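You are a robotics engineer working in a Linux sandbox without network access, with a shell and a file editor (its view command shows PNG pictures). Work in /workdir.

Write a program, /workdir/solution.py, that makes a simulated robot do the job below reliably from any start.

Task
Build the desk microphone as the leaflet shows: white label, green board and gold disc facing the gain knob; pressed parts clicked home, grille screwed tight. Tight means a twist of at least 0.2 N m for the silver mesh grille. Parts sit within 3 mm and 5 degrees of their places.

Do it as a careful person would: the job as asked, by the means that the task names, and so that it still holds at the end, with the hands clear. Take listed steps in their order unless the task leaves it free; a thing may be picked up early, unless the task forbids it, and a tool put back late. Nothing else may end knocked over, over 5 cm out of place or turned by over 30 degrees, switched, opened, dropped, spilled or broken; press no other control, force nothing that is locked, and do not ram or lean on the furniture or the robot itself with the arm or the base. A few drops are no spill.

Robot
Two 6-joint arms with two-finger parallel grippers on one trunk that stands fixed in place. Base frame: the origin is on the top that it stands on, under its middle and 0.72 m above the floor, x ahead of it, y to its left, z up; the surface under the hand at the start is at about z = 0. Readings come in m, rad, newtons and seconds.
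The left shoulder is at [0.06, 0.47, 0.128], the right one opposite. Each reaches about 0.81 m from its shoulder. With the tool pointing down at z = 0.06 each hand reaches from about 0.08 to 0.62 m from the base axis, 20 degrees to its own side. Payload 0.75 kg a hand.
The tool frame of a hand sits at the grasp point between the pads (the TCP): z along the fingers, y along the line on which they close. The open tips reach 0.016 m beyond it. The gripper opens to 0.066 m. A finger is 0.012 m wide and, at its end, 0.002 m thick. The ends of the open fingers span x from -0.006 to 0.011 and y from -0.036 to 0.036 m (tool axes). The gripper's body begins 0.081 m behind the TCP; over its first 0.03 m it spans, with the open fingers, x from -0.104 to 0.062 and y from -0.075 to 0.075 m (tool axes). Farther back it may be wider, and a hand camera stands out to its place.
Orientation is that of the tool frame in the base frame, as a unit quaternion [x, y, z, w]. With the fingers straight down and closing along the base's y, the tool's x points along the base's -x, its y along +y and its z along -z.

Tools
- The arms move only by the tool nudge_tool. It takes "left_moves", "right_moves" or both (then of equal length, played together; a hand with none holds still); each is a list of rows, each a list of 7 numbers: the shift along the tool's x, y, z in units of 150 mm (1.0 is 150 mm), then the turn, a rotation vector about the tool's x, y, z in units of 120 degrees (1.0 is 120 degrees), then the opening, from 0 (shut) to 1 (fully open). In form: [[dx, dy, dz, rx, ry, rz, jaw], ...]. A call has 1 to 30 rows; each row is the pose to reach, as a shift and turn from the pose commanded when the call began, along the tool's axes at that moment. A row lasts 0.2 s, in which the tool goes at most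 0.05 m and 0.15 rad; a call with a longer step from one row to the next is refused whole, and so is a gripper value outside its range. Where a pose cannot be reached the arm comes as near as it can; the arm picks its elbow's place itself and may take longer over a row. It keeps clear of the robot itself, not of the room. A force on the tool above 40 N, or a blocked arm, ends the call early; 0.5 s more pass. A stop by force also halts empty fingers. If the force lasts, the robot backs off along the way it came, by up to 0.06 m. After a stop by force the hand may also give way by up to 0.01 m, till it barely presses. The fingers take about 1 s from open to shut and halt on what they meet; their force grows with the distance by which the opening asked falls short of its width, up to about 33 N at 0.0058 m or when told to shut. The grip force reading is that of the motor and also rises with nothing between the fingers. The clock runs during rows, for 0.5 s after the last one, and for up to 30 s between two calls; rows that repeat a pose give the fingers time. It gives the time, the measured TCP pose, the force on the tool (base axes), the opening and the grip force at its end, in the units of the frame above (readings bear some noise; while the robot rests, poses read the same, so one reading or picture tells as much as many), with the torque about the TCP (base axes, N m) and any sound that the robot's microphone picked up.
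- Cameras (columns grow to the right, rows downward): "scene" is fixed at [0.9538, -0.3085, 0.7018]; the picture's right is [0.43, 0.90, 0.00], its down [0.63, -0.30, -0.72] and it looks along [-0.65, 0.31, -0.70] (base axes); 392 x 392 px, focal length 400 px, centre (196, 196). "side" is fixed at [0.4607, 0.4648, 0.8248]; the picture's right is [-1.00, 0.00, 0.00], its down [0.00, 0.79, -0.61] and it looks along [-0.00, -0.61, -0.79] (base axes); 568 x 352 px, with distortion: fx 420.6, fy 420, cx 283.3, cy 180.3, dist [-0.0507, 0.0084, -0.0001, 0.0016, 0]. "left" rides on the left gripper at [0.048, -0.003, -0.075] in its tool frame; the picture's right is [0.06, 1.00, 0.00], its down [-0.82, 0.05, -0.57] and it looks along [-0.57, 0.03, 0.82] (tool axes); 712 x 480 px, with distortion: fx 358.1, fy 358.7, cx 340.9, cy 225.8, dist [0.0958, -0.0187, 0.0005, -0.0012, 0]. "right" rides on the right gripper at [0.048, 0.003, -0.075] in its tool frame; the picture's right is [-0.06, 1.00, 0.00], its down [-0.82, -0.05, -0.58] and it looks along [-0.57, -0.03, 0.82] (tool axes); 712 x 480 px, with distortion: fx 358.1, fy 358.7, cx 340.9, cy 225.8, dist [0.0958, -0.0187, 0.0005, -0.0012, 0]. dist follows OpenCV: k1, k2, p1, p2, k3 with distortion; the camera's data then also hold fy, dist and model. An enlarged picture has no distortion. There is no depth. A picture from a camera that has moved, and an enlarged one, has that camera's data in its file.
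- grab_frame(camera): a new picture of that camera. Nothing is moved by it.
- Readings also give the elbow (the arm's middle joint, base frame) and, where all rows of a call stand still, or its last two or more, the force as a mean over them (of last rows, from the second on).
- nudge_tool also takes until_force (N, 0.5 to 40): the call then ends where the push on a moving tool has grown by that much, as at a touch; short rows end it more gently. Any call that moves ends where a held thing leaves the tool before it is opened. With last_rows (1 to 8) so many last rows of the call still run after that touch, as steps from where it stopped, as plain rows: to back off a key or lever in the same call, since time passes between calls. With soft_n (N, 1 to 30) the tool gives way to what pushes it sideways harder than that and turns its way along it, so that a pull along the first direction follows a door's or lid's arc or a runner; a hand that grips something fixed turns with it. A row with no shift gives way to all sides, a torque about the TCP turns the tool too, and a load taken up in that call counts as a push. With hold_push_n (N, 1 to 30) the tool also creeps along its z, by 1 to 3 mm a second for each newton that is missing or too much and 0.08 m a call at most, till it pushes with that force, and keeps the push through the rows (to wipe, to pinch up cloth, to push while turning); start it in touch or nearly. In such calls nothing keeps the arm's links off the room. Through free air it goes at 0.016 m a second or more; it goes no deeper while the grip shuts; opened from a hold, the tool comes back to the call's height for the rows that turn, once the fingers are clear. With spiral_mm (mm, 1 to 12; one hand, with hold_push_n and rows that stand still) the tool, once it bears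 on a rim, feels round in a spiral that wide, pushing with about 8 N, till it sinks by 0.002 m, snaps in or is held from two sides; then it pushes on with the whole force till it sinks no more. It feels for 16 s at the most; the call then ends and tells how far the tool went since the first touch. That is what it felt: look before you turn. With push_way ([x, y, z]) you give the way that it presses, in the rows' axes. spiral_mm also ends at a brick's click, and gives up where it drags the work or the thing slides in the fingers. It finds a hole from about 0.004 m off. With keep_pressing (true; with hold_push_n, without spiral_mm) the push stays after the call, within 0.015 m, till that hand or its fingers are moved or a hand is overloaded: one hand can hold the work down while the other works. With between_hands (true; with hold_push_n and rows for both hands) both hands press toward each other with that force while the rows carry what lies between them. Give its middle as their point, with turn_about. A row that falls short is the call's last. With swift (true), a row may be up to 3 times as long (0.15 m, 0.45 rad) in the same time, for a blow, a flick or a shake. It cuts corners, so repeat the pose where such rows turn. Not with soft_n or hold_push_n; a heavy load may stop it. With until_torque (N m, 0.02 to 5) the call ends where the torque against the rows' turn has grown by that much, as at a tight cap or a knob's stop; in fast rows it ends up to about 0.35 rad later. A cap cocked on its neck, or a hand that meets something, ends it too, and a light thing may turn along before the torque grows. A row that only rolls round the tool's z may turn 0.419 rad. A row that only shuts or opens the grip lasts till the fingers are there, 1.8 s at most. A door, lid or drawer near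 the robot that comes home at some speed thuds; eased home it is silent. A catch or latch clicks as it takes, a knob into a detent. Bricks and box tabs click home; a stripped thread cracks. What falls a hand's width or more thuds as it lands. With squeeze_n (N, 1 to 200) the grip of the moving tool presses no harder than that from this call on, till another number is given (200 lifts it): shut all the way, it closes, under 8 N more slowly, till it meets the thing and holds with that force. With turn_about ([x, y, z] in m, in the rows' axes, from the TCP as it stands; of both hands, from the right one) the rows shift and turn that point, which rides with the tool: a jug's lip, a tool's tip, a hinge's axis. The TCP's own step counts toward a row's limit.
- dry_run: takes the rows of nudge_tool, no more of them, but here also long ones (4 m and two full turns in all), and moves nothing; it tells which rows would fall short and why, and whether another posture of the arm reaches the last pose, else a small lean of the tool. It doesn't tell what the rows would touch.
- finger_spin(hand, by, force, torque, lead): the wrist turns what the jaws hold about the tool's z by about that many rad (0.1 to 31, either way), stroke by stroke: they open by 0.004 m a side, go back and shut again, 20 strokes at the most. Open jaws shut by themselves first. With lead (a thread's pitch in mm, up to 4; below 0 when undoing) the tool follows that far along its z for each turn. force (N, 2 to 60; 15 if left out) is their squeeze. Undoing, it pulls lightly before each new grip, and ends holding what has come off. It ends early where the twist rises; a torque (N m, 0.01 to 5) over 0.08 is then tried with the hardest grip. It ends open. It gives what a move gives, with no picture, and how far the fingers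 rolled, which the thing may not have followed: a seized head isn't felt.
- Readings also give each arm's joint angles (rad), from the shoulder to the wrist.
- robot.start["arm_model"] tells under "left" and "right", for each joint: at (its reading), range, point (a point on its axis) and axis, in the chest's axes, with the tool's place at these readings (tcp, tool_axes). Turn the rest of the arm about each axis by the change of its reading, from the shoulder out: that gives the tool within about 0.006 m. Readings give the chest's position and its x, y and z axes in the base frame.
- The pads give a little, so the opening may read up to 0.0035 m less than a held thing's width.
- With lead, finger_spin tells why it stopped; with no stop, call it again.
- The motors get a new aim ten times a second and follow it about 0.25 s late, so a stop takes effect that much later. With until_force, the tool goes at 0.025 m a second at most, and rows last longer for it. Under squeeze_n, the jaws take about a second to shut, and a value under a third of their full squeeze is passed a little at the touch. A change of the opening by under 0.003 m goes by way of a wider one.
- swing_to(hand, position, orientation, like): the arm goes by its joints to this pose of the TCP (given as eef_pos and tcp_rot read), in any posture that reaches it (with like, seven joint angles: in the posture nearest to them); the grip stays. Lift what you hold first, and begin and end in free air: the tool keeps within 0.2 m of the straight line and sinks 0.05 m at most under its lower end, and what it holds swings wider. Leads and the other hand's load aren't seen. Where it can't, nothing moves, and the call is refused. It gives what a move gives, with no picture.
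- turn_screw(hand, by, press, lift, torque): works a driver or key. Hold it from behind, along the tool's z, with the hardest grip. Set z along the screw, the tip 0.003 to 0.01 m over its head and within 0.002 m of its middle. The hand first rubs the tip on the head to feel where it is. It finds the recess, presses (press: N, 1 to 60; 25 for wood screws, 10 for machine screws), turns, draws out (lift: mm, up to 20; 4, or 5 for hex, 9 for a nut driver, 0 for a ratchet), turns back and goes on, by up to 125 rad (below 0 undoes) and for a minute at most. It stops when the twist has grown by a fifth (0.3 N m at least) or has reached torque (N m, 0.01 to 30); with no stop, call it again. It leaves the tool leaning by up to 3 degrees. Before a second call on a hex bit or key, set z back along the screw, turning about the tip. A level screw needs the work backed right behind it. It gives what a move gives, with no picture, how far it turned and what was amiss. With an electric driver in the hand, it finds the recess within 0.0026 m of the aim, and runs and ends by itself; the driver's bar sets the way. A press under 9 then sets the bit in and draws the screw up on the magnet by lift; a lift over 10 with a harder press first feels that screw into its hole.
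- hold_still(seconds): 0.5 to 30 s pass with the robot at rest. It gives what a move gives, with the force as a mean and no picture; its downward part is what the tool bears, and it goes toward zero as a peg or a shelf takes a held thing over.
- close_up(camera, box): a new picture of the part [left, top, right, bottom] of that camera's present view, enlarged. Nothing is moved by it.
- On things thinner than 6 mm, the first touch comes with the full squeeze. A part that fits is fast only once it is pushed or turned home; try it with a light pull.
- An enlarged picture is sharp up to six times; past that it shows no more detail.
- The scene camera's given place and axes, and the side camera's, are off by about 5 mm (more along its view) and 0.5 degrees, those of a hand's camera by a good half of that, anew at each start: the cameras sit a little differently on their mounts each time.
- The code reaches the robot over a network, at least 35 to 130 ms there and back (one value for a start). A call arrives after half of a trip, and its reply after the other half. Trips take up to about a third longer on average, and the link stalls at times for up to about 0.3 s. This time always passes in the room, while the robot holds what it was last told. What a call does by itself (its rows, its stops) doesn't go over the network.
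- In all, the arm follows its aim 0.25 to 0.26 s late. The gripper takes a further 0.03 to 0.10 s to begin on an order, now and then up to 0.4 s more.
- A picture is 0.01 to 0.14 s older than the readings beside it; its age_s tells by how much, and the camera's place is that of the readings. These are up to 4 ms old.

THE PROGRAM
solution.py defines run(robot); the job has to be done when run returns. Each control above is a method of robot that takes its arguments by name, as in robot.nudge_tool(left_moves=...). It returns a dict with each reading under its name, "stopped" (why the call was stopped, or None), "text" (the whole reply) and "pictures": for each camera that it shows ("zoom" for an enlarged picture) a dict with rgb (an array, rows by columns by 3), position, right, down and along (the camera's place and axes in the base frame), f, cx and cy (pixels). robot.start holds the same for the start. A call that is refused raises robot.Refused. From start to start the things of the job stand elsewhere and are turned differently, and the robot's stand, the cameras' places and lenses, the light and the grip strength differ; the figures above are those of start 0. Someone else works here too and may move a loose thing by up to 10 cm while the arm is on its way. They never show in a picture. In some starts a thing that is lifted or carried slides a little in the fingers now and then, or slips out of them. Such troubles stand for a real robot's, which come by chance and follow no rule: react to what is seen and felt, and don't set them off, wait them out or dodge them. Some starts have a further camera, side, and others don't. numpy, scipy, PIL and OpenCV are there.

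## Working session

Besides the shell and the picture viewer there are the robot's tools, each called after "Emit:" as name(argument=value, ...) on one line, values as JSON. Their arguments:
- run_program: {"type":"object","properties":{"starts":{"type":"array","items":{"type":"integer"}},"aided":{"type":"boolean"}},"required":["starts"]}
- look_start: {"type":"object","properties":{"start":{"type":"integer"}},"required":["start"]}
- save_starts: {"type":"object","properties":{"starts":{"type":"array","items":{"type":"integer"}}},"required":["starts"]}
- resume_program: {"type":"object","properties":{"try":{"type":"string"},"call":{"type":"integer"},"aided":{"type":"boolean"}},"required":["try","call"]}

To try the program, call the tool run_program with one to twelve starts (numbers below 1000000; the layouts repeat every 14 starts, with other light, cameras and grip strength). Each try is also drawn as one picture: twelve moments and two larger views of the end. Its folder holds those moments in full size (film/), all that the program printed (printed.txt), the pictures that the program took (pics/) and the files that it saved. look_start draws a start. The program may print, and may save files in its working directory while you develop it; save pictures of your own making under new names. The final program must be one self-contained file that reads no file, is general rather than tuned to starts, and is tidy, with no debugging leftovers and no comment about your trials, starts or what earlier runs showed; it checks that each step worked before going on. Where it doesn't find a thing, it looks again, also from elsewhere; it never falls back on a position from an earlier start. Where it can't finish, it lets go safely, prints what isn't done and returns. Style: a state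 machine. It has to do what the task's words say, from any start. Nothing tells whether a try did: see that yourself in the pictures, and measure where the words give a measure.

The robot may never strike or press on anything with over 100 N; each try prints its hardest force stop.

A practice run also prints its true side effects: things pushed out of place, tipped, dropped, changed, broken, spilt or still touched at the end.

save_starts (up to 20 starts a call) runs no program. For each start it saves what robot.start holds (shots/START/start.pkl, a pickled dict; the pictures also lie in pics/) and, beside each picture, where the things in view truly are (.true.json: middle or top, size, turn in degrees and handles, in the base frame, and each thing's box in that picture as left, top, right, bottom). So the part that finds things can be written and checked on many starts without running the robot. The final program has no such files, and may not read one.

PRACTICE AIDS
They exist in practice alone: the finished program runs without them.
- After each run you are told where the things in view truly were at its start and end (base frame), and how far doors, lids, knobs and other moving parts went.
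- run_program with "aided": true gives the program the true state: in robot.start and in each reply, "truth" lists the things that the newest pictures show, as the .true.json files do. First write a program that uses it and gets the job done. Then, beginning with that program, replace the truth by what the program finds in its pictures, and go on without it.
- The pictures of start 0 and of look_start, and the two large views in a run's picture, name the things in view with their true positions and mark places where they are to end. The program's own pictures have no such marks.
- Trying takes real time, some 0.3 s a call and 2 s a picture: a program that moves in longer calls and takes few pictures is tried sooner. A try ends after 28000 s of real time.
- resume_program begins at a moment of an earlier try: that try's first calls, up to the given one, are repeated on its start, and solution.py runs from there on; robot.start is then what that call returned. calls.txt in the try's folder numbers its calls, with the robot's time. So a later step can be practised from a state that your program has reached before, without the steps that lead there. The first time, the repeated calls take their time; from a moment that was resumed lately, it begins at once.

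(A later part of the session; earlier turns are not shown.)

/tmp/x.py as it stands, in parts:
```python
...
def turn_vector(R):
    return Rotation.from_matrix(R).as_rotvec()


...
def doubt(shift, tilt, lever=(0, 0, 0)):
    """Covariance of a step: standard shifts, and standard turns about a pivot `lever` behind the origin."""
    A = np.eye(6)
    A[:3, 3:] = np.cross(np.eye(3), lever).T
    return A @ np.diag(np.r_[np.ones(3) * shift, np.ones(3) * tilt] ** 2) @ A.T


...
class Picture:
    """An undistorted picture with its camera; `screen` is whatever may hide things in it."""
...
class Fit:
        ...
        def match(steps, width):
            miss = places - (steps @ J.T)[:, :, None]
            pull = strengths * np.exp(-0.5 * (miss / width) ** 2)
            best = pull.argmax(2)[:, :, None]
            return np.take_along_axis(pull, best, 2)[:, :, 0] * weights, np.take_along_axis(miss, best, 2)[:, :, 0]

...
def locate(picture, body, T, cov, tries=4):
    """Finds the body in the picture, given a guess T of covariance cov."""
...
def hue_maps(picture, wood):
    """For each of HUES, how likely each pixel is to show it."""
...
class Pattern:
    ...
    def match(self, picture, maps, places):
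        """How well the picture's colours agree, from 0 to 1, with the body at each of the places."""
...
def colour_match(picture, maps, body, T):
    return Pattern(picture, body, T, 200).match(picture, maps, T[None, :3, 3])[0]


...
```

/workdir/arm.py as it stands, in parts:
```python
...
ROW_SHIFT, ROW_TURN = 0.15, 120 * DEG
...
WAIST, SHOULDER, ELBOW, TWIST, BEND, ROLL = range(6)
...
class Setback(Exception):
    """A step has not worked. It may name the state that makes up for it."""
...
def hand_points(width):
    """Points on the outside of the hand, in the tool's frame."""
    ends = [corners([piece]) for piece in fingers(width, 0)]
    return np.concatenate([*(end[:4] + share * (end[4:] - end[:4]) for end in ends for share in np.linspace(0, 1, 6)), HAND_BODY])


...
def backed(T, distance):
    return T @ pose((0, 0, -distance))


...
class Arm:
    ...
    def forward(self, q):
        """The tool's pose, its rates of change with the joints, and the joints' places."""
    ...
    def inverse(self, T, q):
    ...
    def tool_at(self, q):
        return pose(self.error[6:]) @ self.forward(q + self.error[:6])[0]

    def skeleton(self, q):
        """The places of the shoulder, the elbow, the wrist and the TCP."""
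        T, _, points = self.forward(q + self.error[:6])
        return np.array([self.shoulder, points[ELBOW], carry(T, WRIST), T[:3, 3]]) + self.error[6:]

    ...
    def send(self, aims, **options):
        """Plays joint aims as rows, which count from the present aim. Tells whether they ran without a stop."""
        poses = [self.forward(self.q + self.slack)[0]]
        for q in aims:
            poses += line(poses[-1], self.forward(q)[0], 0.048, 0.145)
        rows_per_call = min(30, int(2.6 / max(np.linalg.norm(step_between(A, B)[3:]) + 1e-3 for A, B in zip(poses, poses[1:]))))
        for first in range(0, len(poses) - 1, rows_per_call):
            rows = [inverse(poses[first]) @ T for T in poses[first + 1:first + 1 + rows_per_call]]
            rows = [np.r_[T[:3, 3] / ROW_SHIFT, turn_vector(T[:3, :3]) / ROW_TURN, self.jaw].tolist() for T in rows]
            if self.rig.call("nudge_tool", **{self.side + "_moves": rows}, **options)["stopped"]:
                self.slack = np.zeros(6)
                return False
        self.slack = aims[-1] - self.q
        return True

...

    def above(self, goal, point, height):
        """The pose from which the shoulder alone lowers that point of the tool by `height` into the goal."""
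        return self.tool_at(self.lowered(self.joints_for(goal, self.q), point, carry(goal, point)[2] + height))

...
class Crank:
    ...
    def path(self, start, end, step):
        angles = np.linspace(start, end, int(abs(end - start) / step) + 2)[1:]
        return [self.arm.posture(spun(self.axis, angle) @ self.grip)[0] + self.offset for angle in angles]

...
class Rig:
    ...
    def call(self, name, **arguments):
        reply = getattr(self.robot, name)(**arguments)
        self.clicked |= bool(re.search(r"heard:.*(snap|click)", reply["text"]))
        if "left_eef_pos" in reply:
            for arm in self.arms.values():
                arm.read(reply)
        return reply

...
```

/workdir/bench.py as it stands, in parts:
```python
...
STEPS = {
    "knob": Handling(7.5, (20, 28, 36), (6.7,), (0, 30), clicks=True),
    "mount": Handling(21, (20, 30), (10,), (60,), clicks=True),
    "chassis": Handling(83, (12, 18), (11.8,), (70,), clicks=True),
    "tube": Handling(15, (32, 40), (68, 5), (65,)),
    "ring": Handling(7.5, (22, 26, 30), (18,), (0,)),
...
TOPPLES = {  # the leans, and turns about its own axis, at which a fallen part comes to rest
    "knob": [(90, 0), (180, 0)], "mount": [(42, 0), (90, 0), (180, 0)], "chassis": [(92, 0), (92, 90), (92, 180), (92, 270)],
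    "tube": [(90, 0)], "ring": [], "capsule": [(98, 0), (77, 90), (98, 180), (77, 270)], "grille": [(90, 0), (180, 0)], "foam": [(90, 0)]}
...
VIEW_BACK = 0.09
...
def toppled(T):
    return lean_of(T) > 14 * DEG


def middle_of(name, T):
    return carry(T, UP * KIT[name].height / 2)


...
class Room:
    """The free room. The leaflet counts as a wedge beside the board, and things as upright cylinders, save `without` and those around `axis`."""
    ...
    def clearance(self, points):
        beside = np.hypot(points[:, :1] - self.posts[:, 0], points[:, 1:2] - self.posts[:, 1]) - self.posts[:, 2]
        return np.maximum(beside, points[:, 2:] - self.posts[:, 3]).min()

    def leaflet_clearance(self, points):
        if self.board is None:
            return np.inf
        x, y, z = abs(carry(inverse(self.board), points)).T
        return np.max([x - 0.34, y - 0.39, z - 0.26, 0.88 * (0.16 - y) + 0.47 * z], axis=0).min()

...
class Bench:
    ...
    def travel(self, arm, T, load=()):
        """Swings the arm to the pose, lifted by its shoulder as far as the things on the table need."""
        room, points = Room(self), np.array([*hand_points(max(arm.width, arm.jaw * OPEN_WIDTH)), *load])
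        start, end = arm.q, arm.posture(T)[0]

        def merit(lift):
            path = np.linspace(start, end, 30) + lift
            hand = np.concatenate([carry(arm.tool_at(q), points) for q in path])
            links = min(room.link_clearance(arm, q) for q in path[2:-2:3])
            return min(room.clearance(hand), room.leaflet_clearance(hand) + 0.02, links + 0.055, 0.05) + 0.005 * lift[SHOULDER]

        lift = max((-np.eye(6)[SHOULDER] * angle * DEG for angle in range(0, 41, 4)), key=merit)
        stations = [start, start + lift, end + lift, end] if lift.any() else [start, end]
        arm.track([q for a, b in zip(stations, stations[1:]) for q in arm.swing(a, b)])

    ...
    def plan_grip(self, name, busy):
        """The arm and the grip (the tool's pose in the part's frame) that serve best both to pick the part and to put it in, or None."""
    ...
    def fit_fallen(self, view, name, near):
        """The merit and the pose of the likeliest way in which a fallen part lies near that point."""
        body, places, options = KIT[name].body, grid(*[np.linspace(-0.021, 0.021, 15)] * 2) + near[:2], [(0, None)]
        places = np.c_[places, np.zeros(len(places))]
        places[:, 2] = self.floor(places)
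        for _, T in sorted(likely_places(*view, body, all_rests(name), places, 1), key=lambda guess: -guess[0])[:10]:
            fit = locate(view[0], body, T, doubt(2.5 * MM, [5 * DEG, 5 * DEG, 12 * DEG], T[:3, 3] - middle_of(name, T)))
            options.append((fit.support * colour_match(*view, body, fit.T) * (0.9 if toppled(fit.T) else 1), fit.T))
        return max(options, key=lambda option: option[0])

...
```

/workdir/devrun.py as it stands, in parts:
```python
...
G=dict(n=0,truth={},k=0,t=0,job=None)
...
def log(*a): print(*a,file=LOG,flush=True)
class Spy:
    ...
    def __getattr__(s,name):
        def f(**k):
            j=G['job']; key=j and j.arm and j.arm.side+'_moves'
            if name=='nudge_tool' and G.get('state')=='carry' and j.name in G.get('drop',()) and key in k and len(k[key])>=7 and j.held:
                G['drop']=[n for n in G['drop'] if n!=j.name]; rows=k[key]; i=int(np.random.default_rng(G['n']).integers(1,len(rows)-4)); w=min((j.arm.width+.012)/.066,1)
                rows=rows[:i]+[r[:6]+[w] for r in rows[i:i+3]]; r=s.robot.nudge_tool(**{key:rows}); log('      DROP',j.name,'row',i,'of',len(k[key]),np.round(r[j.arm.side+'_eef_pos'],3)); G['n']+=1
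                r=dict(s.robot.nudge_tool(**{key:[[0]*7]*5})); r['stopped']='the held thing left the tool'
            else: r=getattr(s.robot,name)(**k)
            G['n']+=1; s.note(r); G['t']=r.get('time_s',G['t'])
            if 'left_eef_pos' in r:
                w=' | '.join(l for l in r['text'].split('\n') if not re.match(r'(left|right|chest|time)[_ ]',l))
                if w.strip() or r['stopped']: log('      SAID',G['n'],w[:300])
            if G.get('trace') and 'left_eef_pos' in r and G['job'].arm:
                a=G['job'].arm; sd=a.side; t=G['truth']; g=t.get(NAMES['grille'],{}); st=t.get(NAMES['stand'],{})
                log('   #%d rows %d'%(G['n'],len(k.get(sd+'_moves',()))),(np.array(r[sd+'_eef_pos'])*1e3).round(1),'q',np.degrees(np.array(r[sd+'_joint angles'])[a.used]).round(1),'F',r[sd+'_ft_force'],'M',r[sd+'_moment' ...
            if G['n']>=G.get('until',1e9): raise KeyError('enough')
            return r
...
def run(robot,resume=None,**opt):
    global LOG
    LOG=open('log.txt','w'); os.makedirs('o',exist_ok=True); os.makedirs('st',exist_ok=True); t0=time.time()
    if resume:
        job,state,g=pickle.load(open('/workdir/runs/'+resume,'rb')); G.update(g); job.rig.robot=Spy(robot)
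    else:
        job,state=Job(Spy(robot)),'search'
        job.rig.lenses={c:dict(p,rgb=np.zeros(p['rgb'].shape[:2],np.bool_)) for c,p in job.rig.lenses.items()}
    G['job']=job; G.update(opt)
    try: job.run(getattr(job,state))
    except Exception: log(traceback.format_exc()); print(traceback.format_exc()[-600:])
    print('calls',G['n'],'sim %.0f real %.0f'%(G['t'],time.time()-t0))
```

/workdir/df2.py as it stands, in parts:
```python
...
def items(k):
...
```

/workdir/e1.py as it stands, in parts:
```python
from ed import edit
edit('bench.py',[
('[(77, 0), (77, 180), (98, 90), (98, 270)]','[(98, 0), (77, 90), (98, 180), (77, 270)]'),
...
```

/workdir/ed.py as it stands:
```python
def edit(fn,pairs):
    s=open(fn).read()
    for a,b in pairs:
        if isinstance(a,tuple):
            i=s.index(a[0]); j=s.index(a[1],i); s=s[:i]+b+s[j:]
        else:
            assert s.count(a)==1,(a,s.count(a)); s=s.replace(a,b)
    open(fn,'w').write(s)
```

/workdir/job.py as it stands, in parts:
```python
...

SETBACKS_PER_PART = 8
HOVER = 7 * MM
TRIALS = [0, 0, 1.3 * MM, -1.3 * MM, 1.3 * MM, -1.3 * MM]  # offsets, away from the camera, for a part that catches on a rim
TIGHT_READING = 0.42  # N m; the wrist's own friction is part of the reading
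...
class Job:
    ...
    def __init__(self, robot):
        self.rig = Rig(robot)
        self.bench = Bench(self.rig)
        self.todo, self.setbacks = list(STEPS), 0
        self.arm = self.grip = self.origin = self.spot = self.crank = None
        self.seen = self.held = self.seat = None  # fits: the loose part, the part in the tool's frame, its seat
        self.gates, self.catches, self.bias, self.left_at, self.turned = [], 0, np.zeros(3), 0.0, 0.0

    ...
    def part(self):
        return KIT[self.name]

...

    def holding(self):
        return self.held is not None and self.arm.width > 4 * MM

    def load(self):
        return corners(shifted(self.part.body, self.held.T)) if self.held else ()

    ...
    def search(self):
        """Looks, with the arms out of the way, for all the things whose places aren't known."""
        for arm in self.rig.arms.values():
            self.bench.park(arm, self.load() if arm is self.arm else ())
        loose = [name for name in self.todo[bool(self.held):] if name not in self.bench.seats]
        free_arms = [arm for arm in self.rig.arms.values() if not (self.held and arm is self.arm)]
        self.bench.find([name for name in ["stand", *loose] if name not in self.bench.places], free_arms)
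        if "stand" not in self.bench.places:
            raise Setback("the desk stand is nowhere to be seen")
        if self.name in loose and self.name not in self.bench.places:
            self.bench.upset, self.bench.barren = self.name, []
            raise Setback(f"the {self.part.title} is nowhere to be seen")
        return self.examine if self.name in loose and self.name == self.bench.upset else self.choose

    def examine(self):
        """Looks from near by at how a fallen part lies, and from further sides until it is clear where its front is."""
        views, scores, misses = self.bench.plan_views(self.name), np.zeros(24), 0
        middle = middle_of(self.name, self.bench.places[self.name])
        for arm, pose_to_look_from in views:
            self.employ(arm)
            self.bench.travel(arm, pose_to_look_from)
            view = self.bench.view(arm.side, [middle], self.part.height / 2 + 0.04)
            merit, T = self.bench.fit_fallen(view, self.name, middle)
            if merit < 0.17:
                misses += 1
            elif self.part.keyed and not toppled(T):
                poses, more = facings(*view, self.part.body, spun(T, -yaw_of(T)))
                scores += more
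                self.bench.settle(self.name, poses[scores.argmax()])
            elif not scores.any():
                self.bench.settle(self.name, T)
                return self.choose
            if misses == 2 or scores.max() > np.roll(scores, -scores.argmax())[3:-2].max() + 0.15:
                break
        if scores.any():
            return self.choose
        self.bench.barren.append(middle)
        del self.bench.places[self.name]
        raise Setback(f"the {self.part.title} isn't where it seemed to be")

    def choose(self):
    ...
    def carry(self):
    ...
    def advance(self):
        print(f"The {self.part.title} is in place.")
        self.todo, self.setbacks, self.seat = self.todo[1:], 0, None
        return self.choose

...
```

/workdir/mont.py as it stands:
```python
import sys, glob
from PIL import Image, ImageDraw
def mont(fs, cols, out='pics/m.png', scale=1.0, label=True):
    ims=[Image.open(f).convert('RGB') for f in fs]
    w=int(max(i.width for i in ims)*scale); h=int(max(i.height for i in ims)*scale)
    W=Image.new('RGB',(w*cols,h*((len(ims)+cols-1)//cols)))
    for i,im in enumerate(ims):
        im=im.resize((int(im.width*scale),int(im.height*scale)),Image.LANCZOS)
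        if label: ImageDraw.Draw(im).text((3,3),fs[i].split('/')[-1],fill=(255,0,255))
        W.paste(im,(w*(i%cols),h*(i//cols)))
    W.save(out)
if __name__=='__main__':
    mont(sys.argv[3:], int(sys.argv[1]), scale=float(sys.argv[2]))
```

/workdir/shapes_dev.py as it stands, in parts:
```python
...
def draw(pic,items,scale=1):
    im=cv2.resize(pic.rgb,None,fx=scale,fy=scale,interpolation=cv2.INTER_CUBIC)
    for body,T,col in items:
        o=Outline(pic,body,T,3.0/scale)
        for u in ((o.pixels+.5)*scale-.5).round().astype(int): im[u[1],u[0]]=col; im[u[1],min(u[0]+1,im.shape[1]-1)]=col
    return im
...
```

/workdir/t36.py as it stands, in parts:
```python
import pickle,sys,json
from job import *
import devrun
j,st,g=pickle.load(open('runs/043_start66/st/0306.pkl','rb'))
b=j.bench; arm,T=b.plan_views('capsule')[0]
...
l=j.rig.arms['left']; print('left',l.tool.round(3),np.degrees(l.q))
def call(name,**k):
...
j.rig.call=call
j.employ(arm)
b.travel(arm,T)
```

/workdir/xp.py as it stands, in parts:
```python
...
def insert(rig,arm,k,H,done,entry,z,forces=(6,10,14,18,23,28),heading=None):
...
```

View /workdir/pics/m.png

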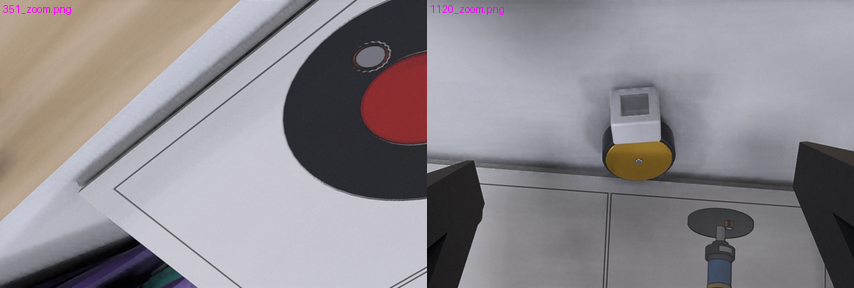

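```bash
cd /workdir && sed -n '1052,1060p' runs/043_start66/calls.txt; sed -n '255,266p' runs/043_start66/calls.txt; head -3 runs/043_start66/calls.txt; ls runs/043_start66/pics | grep -E "^(34[0-9]|35[0-9]|11[12][0-9])_.*png" | tr '\n' ' '; cat runs/043_start66/printed.txt | head -30; for n in 346 348 351; do cat runs/043_start66/pics/${n}_zoom.json; echo; done
```

```text
1052 1319.0 s close_up
1053 1320.8 s close_up
1054 1322.7 s close_up
1055 1330.6 s nudge_tool
1056 1335.3 s nudge_tool
1057 1335.4 s close_up
1058 1345.6 s nudge_tool
1059 1349.6 s nudge_tool
1060 1349.8 s close_up
255 360.7 s nudge_tool
256 362.7 s nudge_tool
257 362.9 s close_up
258 366.6 s nudge_tool
259 368.8 s nudge_tool
260 370.1 s nudge_tool
261 372.1 s nudge_tool
262 374.4 s nudge_tool
263 378.7 s nudge_tool
264 378.8 s close_up
265 379.0 s close_up
266 379.1 s close_up
1 5.3 s nudge_tool
2 10.6 s nudge_tool
3 10.8 s close_up
1110_zoom.png 1111_zoom.png 1112_zoom.png 1113_zoom.png 1114_zoom.png 1115_zoom.png 1116_zoom.png 1117_zoom.png 1120_zoom.png 1123_zoom.png 1125_zoom.png 1127_zoom.png 340_zoom.png 341_zoom.png 342_zoom.png 343_zoom.png 344_zoom.png 345_zoom.png 346_zoom.png 348_zoom.png 351_zoom.png 355_zoom.png 356_zoom.png 357_zoom.png 358_zoom.png 359_zoom.png The gain knob is 1.5 mm beside and 1.1 mm above its place, and leans 1.7 degrees.
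The gain knob is in place.
The shock mount is 0.3 mm beside and 0.9 mm above its place, and leans 0.2 degrees.
The shock mount is in place.
The chassis is 0.1 mm beside and 0.4 mm above its place, and leans 0.2 degrees.
The chassis is in place.
The body tube is 0.5 mm beside and -0.1 mm above its place, and leans 0.2 degrees.
The body tube is in place.
The trim ring is 0.6 mm beside and 0.1 mm above its place, and leans 0.4 degrees.
The trim ring is in place.
Setback: the left arm was stopped on its way
Setback: the capsule isn't where it seemed to be
Setback: the capsule isn't where it seemed to be
Setback: the capsule isn't where it seemed to be
Setback: the capsule isn't where it seemed to be
Setback: the capsule is nowhere to be seen
Setback: no grip takes the capsule to its seat the way it lies
Setback: no grip takes the capsule to its seat the way it lies
The capsule is 0.4 mm beside and 1.2 mm above its place, and leans 0.5 degrees.
The capsule is in place.
The mesh grille is 0.7 mm beside and 2.6 mm above its place, and leans 0.5 degrees.
The twist reads 0.43 N m.
The mesh grille is 1.3 mm beside and -1.2 mm above its place, and leans 0.5 degrees.
The mesh grille is in place.
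The foam windscreen is 0.4 mm beside and 0.7 mm above its place, and leans 0.7 degrees.
The foam windscreen is in place.
The microphone is built.
calls 1292 sim 1801 real 3814
{"position": [0.3275, 0.146, 1.3126], "right": [-0.998, -0.0635, 0.0], "down": [-0.0626, 0.9843, -0.1649], "along": [0.0105, -0.1646, -0.9863], "f": 3247.6, "cx": -277.4, "cy": 1163.9, "age_s": 0.107}
{"position": [0.3275, 0.146, 1.3126], "right": [-0.998, -0.0635, 0.0], "down": [-0.0626, 0.9843, -0.1649], "along": [0.0105, -0.1646, -0.9863], "f": 3198.4, "cx": -380.1, "cy": 876.1, "age_s": 0.104}
{"position": [0.4122, -0.3183, 0.1703], "right": [-0.6473, 0.636, 0.4202], "down": [0.4198, -0.1625, 0.8929], "along": [0.6362, 0.7544, -0.1617], "f": 2230.3, "cx": -1457.5, "cy": 1322.7, "age_s": 0.029}
```

```bash
cd /workdir && for s in 57 74 80; do echo == $s; grep "SETBACK" runs/043_start$s/log.txt | cut -c1-100; done; grep -n "TRUTH" runs/043_start80/log.txt | tail -3; cat > t37.py <<'E'
import pickle,sys,glob,time
import devrun
from job import *
import bench as B, search as S
from shapes_dev import draw
B.locate=devrun.real_locate
j,st,g=pickle.load(open('runs/043_start80/st/0236.pkl','rb'))
b=j.bench; j2,_,_=pickle.load(open('runs/043_start80/st/0536.pkl','rb')); b.woods=j2.bench.woods
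print({k:v for k,v in g['truth'].items() if 'chass' in k}, b.woods)
mid=middle_of('chassis',b.places['chassis']); out=[]
for n,cam in ((242,'left'),(244,'left'),(231,'scene')):
    d=pickle.load(open(sorted(glob.glob('runs/043_start80/o/%04d_*fit_fallen.pkl'%n))[0],'rb'))
    pic=Picture(cv2.imdecode(d['png'],1),d['camera'],d['f'],d['centre'],d['screen'])
    view=pic,hue_maps(pic,b.woods[cam]); t=time.time()
    m,T=b.fit_fallen(view,'chassis',mid)
    if T is None: print(n,'none'); continue
    print(n,'merit %.2f colour %.2f'%(m,colour_match(*view,KIT['chassis'].body,T)),Rotation.from_matrix(T[:3,:3]).as_euler('ZXZ',degrees=True).round(0),middle_of('chassis',T).round(3),'%.1fs'%(time.time()-t))
    cv2.imwrite('pics/f%d.png'%n,draw(pic,[(KIT['chassis'].body,T,(0,255,0))])[:,:,::-1])
E
python3 t37.py; python3 mont.py 3 0.7 pics/f242.png pics/f244.png pics/f231.png
```

```text
== 57
  SETBACK the left arm was stopped on its way
  SETBACK the shock mount isn't where it seemed to be
  SETBACK the shock mount isn't where it seemed to be
  SETBACK the shock mount isn't where it seemed to be
  SETBACK the shock mount isn't where it seemed to be
  SETBACK the shock mount isn't where it seemed to be
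  SETBACK the shock mount is nowhere to be seen
  SETBACK the shock mount isn't where it seemed to be
  SETBACK the shock mount isn't where it seemed to be
== 74
  SETBACK the right arm was stopped on its way
  SETBACK the body tube is nowhere to be seen
  SETBACK the body tube is nowhere to be seen
  SETBACK the body tube is nowhere to be seen
  SETBACK the body tube is nowhere to be seen
  SETBACK the body tube is nowhere to be seen
  SETBACK the body tube is nowhere to be seen
  SETBACK the body tube is nowhere to be seen
  SETBACK the body tube is nowhere to be seen
== 80
  SETBACK the right arm was stopped on its way
  SETBACK the chassis isn't where it seemed to be
  SETBACK the chassis is nowhere to be seen
  SETBACK the chassis isn't where it seemed to be
  SETBACK the chassis is nowhere to be seen
  SETBACK the chassis isn't where it seemed to be
  SETBACK the chassis is nowhere to be seen
  SETBACK the chassis isn't where it seemed to be
  SETBACK the chassis is nowhere to be seen
{'microphone chassis': {'name': 'microphone chassis', 'centre': [0.434, 0.003, 0.029], 'size': [0.046, 0.046, 0.098], 'yaw': 37.0, 'tilt': 92, 'foot_top_z': [-0.005, 0.062]}} {'scene': array([185.286, 150.506, 114.083], dtype=float32), 'right': array([157.34 , 128.558,  94.994], dtype=float32), 'side': array([180.913, 152.168, 116.855], dtype=float32), 'left': array([187.152, 149.817, 113.396], dtype=float32)}
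242 merit 0.15 colour 0.47 [-142.   92.  171.] [0.445 0.007 0.028] 2.7s
244 merit 0.14 colour 0.41 [-142.   92.   90.] [0.447 0.006 0.027] 2.5s
231 merit 0.19 colour 0.55 [-144.   92.  166.] [0.44  0.005 0.027] 2.6s
```

View /workdir/pics/m.png

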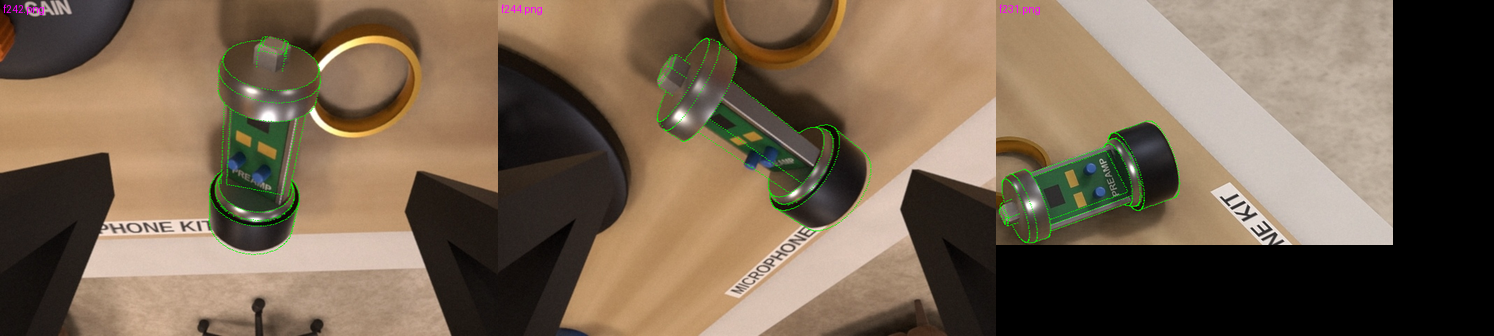

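```bash
cd /workdir && python3 - <<'E'
from ed import edit
edit('bench.py',[
('"chassis": [(92, 0), (92, 90), (92, 180), (92, 270)],','"chassis": [(92, roll) for roll in range(0, 360, 45)],'),
('''            fit = locate(view[0], body, T, doubt(2.5 * MM, [5 * DEG, 5 * DEG, 12 * DEG], T[:3, 3] - middle_of(name, T)))
''','''            roll = np.r_[0, 0, 0, T[:3, 2]] * 12 * DEG
            fit = locate(view[0], body, T, doubt(2.5 * MM, [5 * DEG, 5 * DEG, 12 * DEG], T[:3, 3] - middle_of(name, T)) + np.outer(roll, roll))
'''),
])
E
python3 t37.py; python3 mont.py 3 0.7 pics/f242.png pics/f244.png pics/f231.png
```

```text
{'microphone chassis': {'name': 'microphone chassis', 'centre': [0.434, 0.003, 0.029], 'size': [0.046, 0.046, 0.098], 'yaw': 37.0, 'tilt': 92, 'foot_top_z': [-0.005, 0.062]}} {'scene': array([185.286, 150.506, 114.083], dtype=float32), 'right': array([157.34 , 128.558,  94.994], dtype=float32), 'side': array([180.913, 152.168, 116.855], dtype=float32), 'left': array([187.152, 149.817, 113.396], dtype=float32)}
242 merit 0.20 colour 0.50 [-142.   92.  147.] [0.445 0.007 0.028] 2.9s
244 merit 0.19 colour 0.50 [-142.   92.  145.] [0.447 0.006 0.027] 2.7s
231 merit 0.22 colour 0.57 [-144.   92.  142.] [0.442 0.005 0.026] 2.7s
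```

View /workdir/pics/m.png

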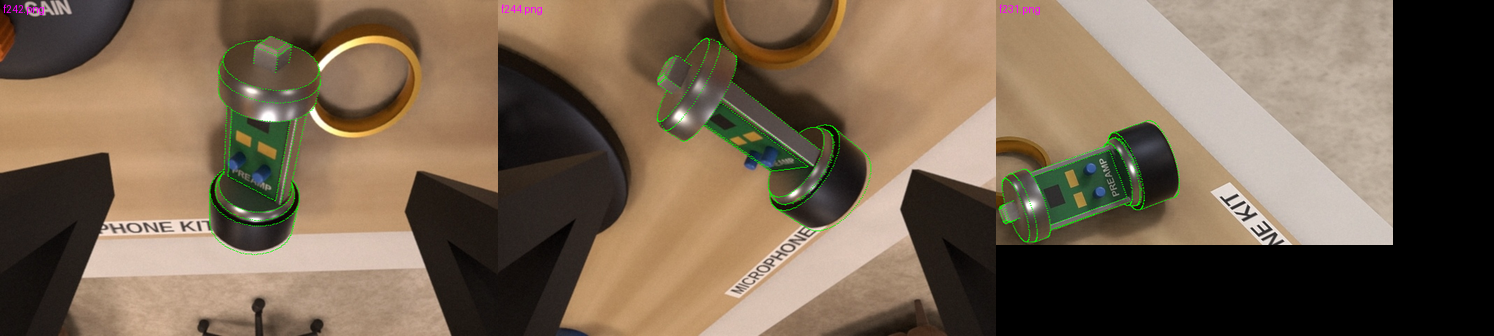

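```bash
cd /workdir && for s in 57 66; do awk '/STATE/{st=$4} st=="examine" && /fit_fallen/{v=substr($3,2); if(v>m[$1]) m[$1]=v} END{for(k in m) printf "%s:%s ",k,m[k]; print ""}' runs/043_start$s/log.txt; done; grep -c "" runs/043_start57/calls.txt; awk '/STATE examine/{print $1} /SETBACK/{print}' runs/043_start57/log.txt | tr '\n' ' ' | cut -c1-700
```

```text
178:0.04 180:0.04 269:0.04 452:0.18 454:0.08 636:0.23 638:0.11 820:0.20 822:0.11 1150:0.04 1239:0.04 1241:0.04 
547:0.45 549:0.17 1057:0.66 1088:0.68 1117:0.65 
1242
  SETBACK the left arm was stopped on its way 176   SETBACK the shock mount isn't where it seemed to be 267   SETBACK the shock mount isn't where it seemed to be 449   SETBACK the shock mount isn't where it seemed to be 633   SETBACK the shock mount isn't where it seemed to be 817   SETBACK the shock mount isn't where it seemed to be   SETBACK the shock mount is nowhere to be seen 1148   SETBACK the shock mount isn't where it seemed to be 1237   SETBACK the shock mount isn't where it seemed to be 
```

```bash
cd /workdir && python3 - <<'E'
from ed import edit
edit('arm.py',[
('''            rows = [inverse(poses[first]) @ T for T in poses[first + 1:first + 1 + rows_per_call]]
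            rows = [np.r_[T[:3, 3] / ROW_SHIFT, turn_vector(T[:3, :3]) / ROW_TURN, self.jaw].tolist() for T in rows]
            if self.rig.call("nudge_tool", **{self.side + "_moves": rows}, **options)["stopped"]:
''','''            stretch = poses[first + 1:first + 1 + rows_per_call]
            rows = [np.r_[T[:3, 3] / ROW_SHIFT, turn_vector(T[:3, :3]) / ROW_TURN, self.jaw].tolist() for T in inverse(poses[first]) @ stretch]
            stopped = self.rig.call("nudge_tool", **{self.side + "_moves": rows}, **options)["stopped"]
            if stopped or np.linalg.norm((self.forward(self.q)[0] - stretch[-1])[:3, 3]) > 0.04:
'''),
('Tells whether they ran without a stop."""\n        poses = [self.forward','Tells whether they ran to their end."""\n        poses = [self.forward'),
])
edit('job.py',[
('SETBACKS_PER_PART = 8\n','SETBACKS_PER_PART = 8\nVAIN_SEARCHES = 4\n'),
('self.todo, self.setbacks = list(STEPS), 0\n','self.todo, self.setbacks, self.vain_searches = list(STEPS), 0, 0\n'),
('''            raise Setback(f"the {self.part.title} is nowhere to be seen")
''','''            raise self.not_found("is nowhere to be seen")
'''),
('''        raise Setback(f"the {self.part.title} isn't where it seemed to be")
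''','''        raise self.not_found("isn't where it seemed to be")
'''),
('            if merit < 0.17:','            if merit < 0.15:'),
('''    def holding(self):
''','''    def not_found(self, how):
        self.vain_searches += 1
        return Setback(f"the {self.part.title} {how}", self.give_up if self.vain_searches > VAIN_SEARCHES else None)

    def holding(self):
'''),
('self.todo, self.setbacks, self.seat = self.todo[1:], 0, None','self.todo, self.setbacks, self.vain_searches, self.seat = self.todo[1:], 0, 0, None'),
])
edit('devrun.py',[
("G.update(g); job.rig.robot=Spy(robot)","G.update(g); job.rig.robot=Spy(robot); job.__dict__.setdefault('vain_searches',0)"),
("            if G.get('trace') and","            if G.get('verbose') and 'left_eef_pos' in r: log(G['n'],[len(v) for v in k.values() if isinstance(v,list)],r['stopped'],r['text'])\n            if G.get('trace') and"),
])
E
cat > solution.py <<'E'
import sys; sys.path.insert(0,'/workdir')
import devrun
def run(robot): devrun.run(robot,'043_start66/st/0306.pkl',verbose=1,until=312)
E
python3 -c "import devrun"
```

```text
(no output)
```

Emit:
resume_program(try="043_start66", call=306, aided=true)

```text
start 66: the program ran to its end; ended at 440 s after 6 calls; force stops 0; side effects: none; picture: runs/044_start66/film.png
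truly, at the start (base frame, m): microphone desk stand middle [0.295, 0.008, 0.037], turned 44.0 degrees; blue body tube middle [0.183, -0.214, 0.032], turned 44.0 degrees; gold trim ring middle [0.451, 0.048, 0.012], turned 44.0 degrees; red foam windscreen middle [0.519, 0.114, 0.036], turned 44.0 degrees; orange gain knob middle [0.258, -0.14, 0.014], turned 44.0 degrees; black shock mount middle [0.181, -0.076, 0.023], turned 44.0 degrees; microphone chassis middle [0.113, -0.142, 0.056], turned 44.0 degrees; gold microphone capsule middle [0.382, 0.12, 0.027], turned 44.0 degrees; silver mesh grille middle [0.45, 0.186, 0.036], turned 44.0 degrees; microphone kit board middle [0.323, -0.021, 0.004], turned 44.0 degrees; leaflet middle [0.165, 0.26, 0.133], turned 36.0 degrees; folded purple t-shirt middle [0.502, 0.461, 0.031], turned 46.0 degrees; folded purple t-shirt middle [0.503, 0.453, 0.01], turned 44.0 degrees
truly, at the end (base frame, m): microphone desk stand middle [0.295, 0.007, 0.037], turned 44.0 degrees; blue body tube middle [0.294, 0.007, 0.124], turned -157.0 degrees; gold trim ring middle [0.294, 0.006, 0.154], turned 43.0 degrees; red foam windscreen middle [0.519, 0.114, 0.036], turned 44.0 degrees; orange gain knob middle [0.322, -0.022, 0.032], turned -95.0 degrees; black shock mount middle [0.295, 0.007, 0.073], turned 44.0 degrees; microphone chassis middle [0.295, 0.007, 0.126], turned 43.0 degrees; gold microphone capsule middle [0.146, 0.099, 0.008], turned 47.0 degrees; silver mesh grille middle [0.449, 0.186, 0.036], turned 44.0 degrees; leaflet middle [0.165, 0.26, 0.133], turned 36.0 degrees; microphone kit board middle [0.323, -0.021, 0.004], turned 44.0 degrees; folded purple t-shirt middle [0.502, 0.461, 0.031], turned 46.0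 degrees; teal t-shirt middle [0.341, 0.633, 0.028], its own corners (two of the hem, then the upper outer ends) [[0.296, 0.744, 0.002], [0.303, 0.589, 0.001], [0.302, 0.618, 0.017], [0.371, 0.717, 0.001]], the middle of its top edge [0.374, 0.568, 0.006], 21% lying open; folded purple t-shirt middle [0.503, 0.453, 0.01], turned 44.0 degrees; orange t-shirt middle [-0.16, -0.22, 0.028], its own corners (two of the hem, then the upper outer ends) [[-0.115, -0.331, 0.002], [-0.122, -0.176, 0.001], [-0.121, -0.205, 0.017], [-0.19, -0.304, 0.001]], the middle of its top edge [-0.193, -0.156, 0.006], 21% lying open
Setback: the right arm was stopped on its way
Setback: no grip takes the capsule to its seat the way it lies
k(self.arm.side, points, 5 * MM + 2.5 * np.sqrt(np.diag(cov)[:3].max()))
  File "/workdir/arm.py", line 422, in look
    data = self.call("close_up", camera=camera, box=self.box_around(camera, points, margin))["pictures"]["zoom"]
           ~~~~~~~~~^^^^^^^^^^^^^^^^^^^^^^^^^^^^^^^^^^^^^^^^^^^^^^^^^^^^^^^^^^^^^^^^^^^^^^^^
  File "/workdir/arm.py", line 396, in call
    reply = getattr(self.robot, name)(**arguments)
  File "/workdir/devrun.py", line 36, in f
    if G['n']>=G.get('until',1e9): raise KeyError('enough')
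                                   ^^^^^^^^^^^^^^^^^^^^^^^^
KeyError: 'enough'

calls 312 sim 440 real 16
```

```bash
cd /workdir && head -40 runs/044_start66/log.txt | cut -c1-400
```

```text
306 t379 STATE examine ['capsule'] left
307 [25] None time_s: 425.6
left_eef_pos: [0.3559, 0.4679, 0.3586]
left_tcp_rot: [-0.015, 0.976, -0.032, 0.216]
left_ft_force: [0.4, -1.3, 0.4]
left_moment: [-0.01, 0.01, 0.0]
left_grip_width: 0.0659
left_grasp_force: 0.0
left_joint angles: [-0.042, -0.415, 0.0, 1.6, 0.073, 1.522, 0.0]
left_elbow: [-0.006, 0.4671, 0.427]
right_eef_pos: [0.2197, -0.4638, 0.461]
right_tcp_rot: [-0.001, 0.904, 0.024, 0.427]
right_ft_force: [0.7, 0.1, -4.7]
right_moment: [-0.09, -0.16, -0.14]
right_grip_width: 0.0659
right_grasp_force: 0.1
right_joint angles: [-0.387, -0.883, 0.0, 1.614, 0.337, 1.58, -0.236]
right_elbow: [-0.12, -0.3969, 0.3641]
right hand out of reach, approached as far as the arm can: row 6 (row 6: the arm can't take that pose from this posture; short by 0.02 m and 0.052 rad)
right joints allow a turn about the tool's z of: [3.84, -2.793]
chest position: [0.0002, 0.0001, 0.1279]
chest axes: [[1.0, 0.0, 0.0], [0.0, 1.0, 0.0], [0.0, 0.0, 1.0]]
  SETBACK the right arm was stopped on its way
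307 t426 STATE recover ['capsule'] right
307 t426 STATE choose ['capsule'] right [0.295, 0.007, 0.037] 44.0
  SETBACK no grip takes the capsule to its seat the way it lies
307 t426 STATE rearrange ['capsule'] right
307 t426 STATE approach ['capsule'] right
308 [30] None time_s: 434.8
left_eef_pos: [0.3559, 0.4679, 0.3586]
left_tcp_rot: [-0.015, 0.976, -0.032, 0.216]
left_ft_force: [0.5, -0.9, -0.1]
left_moment: [-0.01, 0.01, -0.03]
left_grip_width: 0.0659
left_grasp_force: 0.1
left_joint angles: [-0.042, -0.415, 0.0, 1.6, 0.073, 1.522, 0.0]
left_elbow: [-0.006, 0.4671, 0.427]
right_eef_pos: [0.2124, 0.0459, 0.2182]
right_tcp_rot: [0.328, 0.93, 0.124, -0.108]
right_ft_force: [-5.3, -13.0, -5.8]
```

```bash
cd /workdir && python3 - <<'E'
from ed import edit
edit('arm.py',[
('''            stretch = poses[first + 1:first + 1 + rows_per_call]
            rows = [np.r_[T[:3, 3] / ROW_SHIFT, turn_vector(T[:3, :3]) / ROW_TURN, self.jaw].tolist() for T in inverse(poses[first]) @ stretch]
            stopped = self.rig.call("nudge_tool", **{self.side + "_moves": rows}, **options)["stopped"]
            if stopped or np.linalg.norm((self.forward(self.q)[0] - stretch[-1])[:3, 3]) > 0.04:
                self.slack = np.zeros(6)
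                return False
''','''            rows = inverse(poses[first]) @ poses[first + 1:first + 1 + rows_per_call]
            rows = [np.r_[T[:3, 3] / ROW_SHIFT, turn_vector(T[:3, :3]) / ROW_TURN, self.jaw].tolist() for T in rows]
            reply = self.rig.call("nudge_tool", **{self.side + "_moves": rows}, **options)
            if reply["stopped"] or "out of reach" in reply["text"]:
                self.slack = np.zeros(6)
                return not reply["stopped"] and np.linalg.norm((self.forward(self.q)[0] - poses[-1])[:3, 3]) < 0.015
'''),
('''    def above(self, goal, point, height):
''','''    def lifted(self, q, angle):
        """The joints with the shoulder raised by the angle, as far as the wrist stays well ahead of the waist's axis."""
        span = self.skeleton(q)[2] - self.shoulder
        return q - np.eye(6)[SHOULDER] * np.clip(np.arctan2(np.hypot(*span[:2]), span[2]) - 16 * DEG, 0, angle)

    def above(self, goal, point, height):
'''),
])
edit('bench.py',[
('''            path = np.linspace(start, end, 30) + lift
''','''            path = np.linspace(arm.lifted(start, lift), arm.lifted(end, lift), 30)
'''),
('links + 0.055, 0.05) + 0.005 * lift[SHOULDER]','links + 0.055, 0.05) - 0.005 * lift'),
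('''        lift = max((-np.eye(6)[SHOULDER] * angle * DEG for angle in range(0, 41, 4)), key=merit)
        stations = [start, start + lift, end + lift, end] if lift.any() else [start, end]
''','''        lift = max(np.arange(0, 41, 4) * DEG, key=merit)
        stations = [start, arm.lifted(start, lift), arm.lifted(end, lift), end] if lift else [start, end]
'''),
])
edit('devrun.py',[("if not re.match(r'(left|right|chest|time)[_ ]',l))","if 'out of reach' in l or not re.match(r'(left|right|chest|time)[_ ]',l))")])
E
python3 t36.py | tail -14
cat > t38.py <<'E'
# replays travels from saved states; reports lift, clearance and the wrist's least distance from the waist axis
import pickle,sys,glob
from job import *
import devrun
worst=[]
for f in sorted(glob.glob('runs/043_start6[29]/st/*.pkl')+glob.glob('runs/043_start66/st/0[0-3]*.pkl')):
    j,st,g=pickle.load(open(f,'rb'))
    if st not in('choose',) or not j.todo or j.name not in j.bench.places or j.held or toppled(j.bench.places[j.name]): continue
    b=j.bench; plan=b.plan_grip(j.name,j.arm)
    if not plan: continue
    arm,grip=plan; got=[]
    arm.track=lambda path: got.extend(path)
    b.travel(arm,backed(b.places[j.name]@grip,VIEW_BACK))
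    room=Room(b); w=np.array([arm.skeleton(q)[2]-arm.shoulder for q in got])
    hand=np.concatenate([carry(arm.tool_at(q),hand_points(.066)) for q in got[3:]])
    print(f[5:],j.name,arm.side,'rows',len(got),'wrist r %.3f'%np.hypot(w[:,0],w[:,1]).min(),'clear %.3f leaflet %.3f'%(room.clearance(hand),room.leaflet_clearance(hand)))
E
python3 t38.py
```

```text
[[ 0.673 -0.698 -0.245  0.198]
 [-0.656 -0.716  0.239  0.054]
 [-0.342  0.    -0.94   0.111]
 [ 0.     0.     0.     1.   ]]
left [[-0.911  0.001  0.412  0.359]
 [-0.005  1.    -0.013  0.471]
 [-0.412 -0.014 -0.911  0.358]
 [ 0.     0.     0.     1.   ]] [ -2.486 -23.752  91.674   4.319  87.362  -0.099]
nudge_tool ['right_moves'] 25
[[ 0.05  0.02 -0.18  0.   -0.04 -0.    1.  ]
 [ 0.11  0.03 -0.34  0.   -0.07 -0.01  1.  ]
 [ 0.36  2.11 -0.71 -0.29 -0.24 -0.76  1.  ]
 [ 0.44  2.22 -0.75 -0.31 -0.25 -0.8   1.  ]
 [ 0.72  2.53 -0.87 -0.36 -0.3  -0.9   1.  ]]
043_start62/st/0024.pkl knob right rows 44 wrist r 0.154 clear 0.055 leaflet 0.040
043_start62/st/0076.pkl mount right rows 4 wrist r 0.357 clear 0.049 leaflet 0.138
043_start62/st/0180.pkl mount right rows 26 wrist r 0.227 clear 0.050 leaflet 0.040
043_start62/st/0210.pkl chassis right rows 20 wrist r 0.123 clear 0.034 leaflet 0.143
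043_start62/st/0243.pkl tube right rows 34 wrist r 0.353 clear 0.036 leaflet 0.108
043_start62/st/0292.pkl ring right rows 13 wrist r 0.286 clear 0.027 leaflet 0.066
043_start62/st/0328.pkl capsule left rows 16 wrist r 0.185 clear 0.047 leaflet 0.034
043_start62/st/0425.pkl capsule right rows 17 wrist r 0.223 clear 0.058 leaflet 0.115
043_start62/st/0456.pkl grille left rows 20 wrist r 0.129 clear 0.034 leaflet 0.047
043_start62/st/0558.pkl foam left rows 19 wrist r 0.186 clear 0.032 leaflet 0.048
043_start66/st/0025.pkl knob right rows 26 wrist r 0.157 clear 0.055 leaflet 0.043
043_start66/st/0078.pkl mount right rows 5 wrist r 0.369 clear 0.049 leaflet 0.128
043_start66/st/0121.pkl chassis right rows 22 wrist r 0.169 clear 0.040 leaflet 0.145
043_start66/st/0157.pkl tube right rows 34 wrist r 0.361 clear 0.036 leaflet 0.108
043_start66/st/0198.pkl ring right rows 14 wrist r 0.290 clear 0.027 leaflet 0.065
043_start66/st/0240.pkl capsule left rows 15 wrist r 0.183 clear 0.047 leaflet 0.036
043_start69/st/0027.pkl knob right rows 43 wrist r 0.156 clear 0.058 leaflet 0.043
043_start69/st/0067.pkl mount right rows 5 wrist r 0.328 clear 0.049 leaflet 0.129
043_start69/st/0105.pkl chassis right rows 14 wrist r 0.174 clear 0.054 leaflet 0.146
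043_start69/st/0142.pkl tube right rows 30 wrist r 0.320 clear 0.036 leaflet 0.086
043_start69/st/0207.pkl tube right rows 32 wrist r 0.112 clear 0.036 leaflet 0.070
043_start69/st/0250.pkl ring right rows 13 wrist r 0.265 clear 0.028 leaflet 0.066
043_start69/st/0285.pkl ring right rows 6 wrist r 0.265 clear 0.060 leaflet 0.086
043_start69/st/0319.pkl capsule left rows 17 wrist r 0.184 clear 0.047 leaflet 0.043
043_start69/st/0367.pkl grille left rows 20 wrist r 0.329 clear 0.033 leaflet 0.048
043_start69/st/0471.pkl foam left rows 17 wrist r 0.186 clear 0.031 leaflet 0.061Traceback (most recent call last):
  File "/workdir/t36.py", line 12, in <module>
    b.travel(arm,T)
    ~~~~~~~~^^^^^^^
  File "/workdir/bench.py", line 165, in travel
    arm.track([q for a, b in zip(stations, stations[1:]) for q in arm.swing(a, b)])
    ~~~~~~~~~^^^^^^^^^^^^^^^^^^^^^^^^^^^^^^^^^^^^^^^^^^^^^^^^^^^^^^^^^^^^^^^^^^^^^^
  File "/workdir/arm.py", line 261, in track
    if not self.send(aims + [aims[-1]] * 2 + [path[-1]]):
           ~~~~~~~~~^^^^^^^^^^^^^^^^^^^^^^^^^^^^^^^^^^^^
  File "/workdir/arm.py", line 239, in send
    if reply["stopped"] or "out of reach" in reply["text"]:
                                             ~~~~~^^^^^^^^
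KeyError: 'text'
```

```bash
cd /workdir && cp stub.py solution.py && mkdir -p bak/v6 && cp vision.py parts.py search.py arm.py bench.py job.py devrun.py bak/v6/
```

```text
(no output)
```

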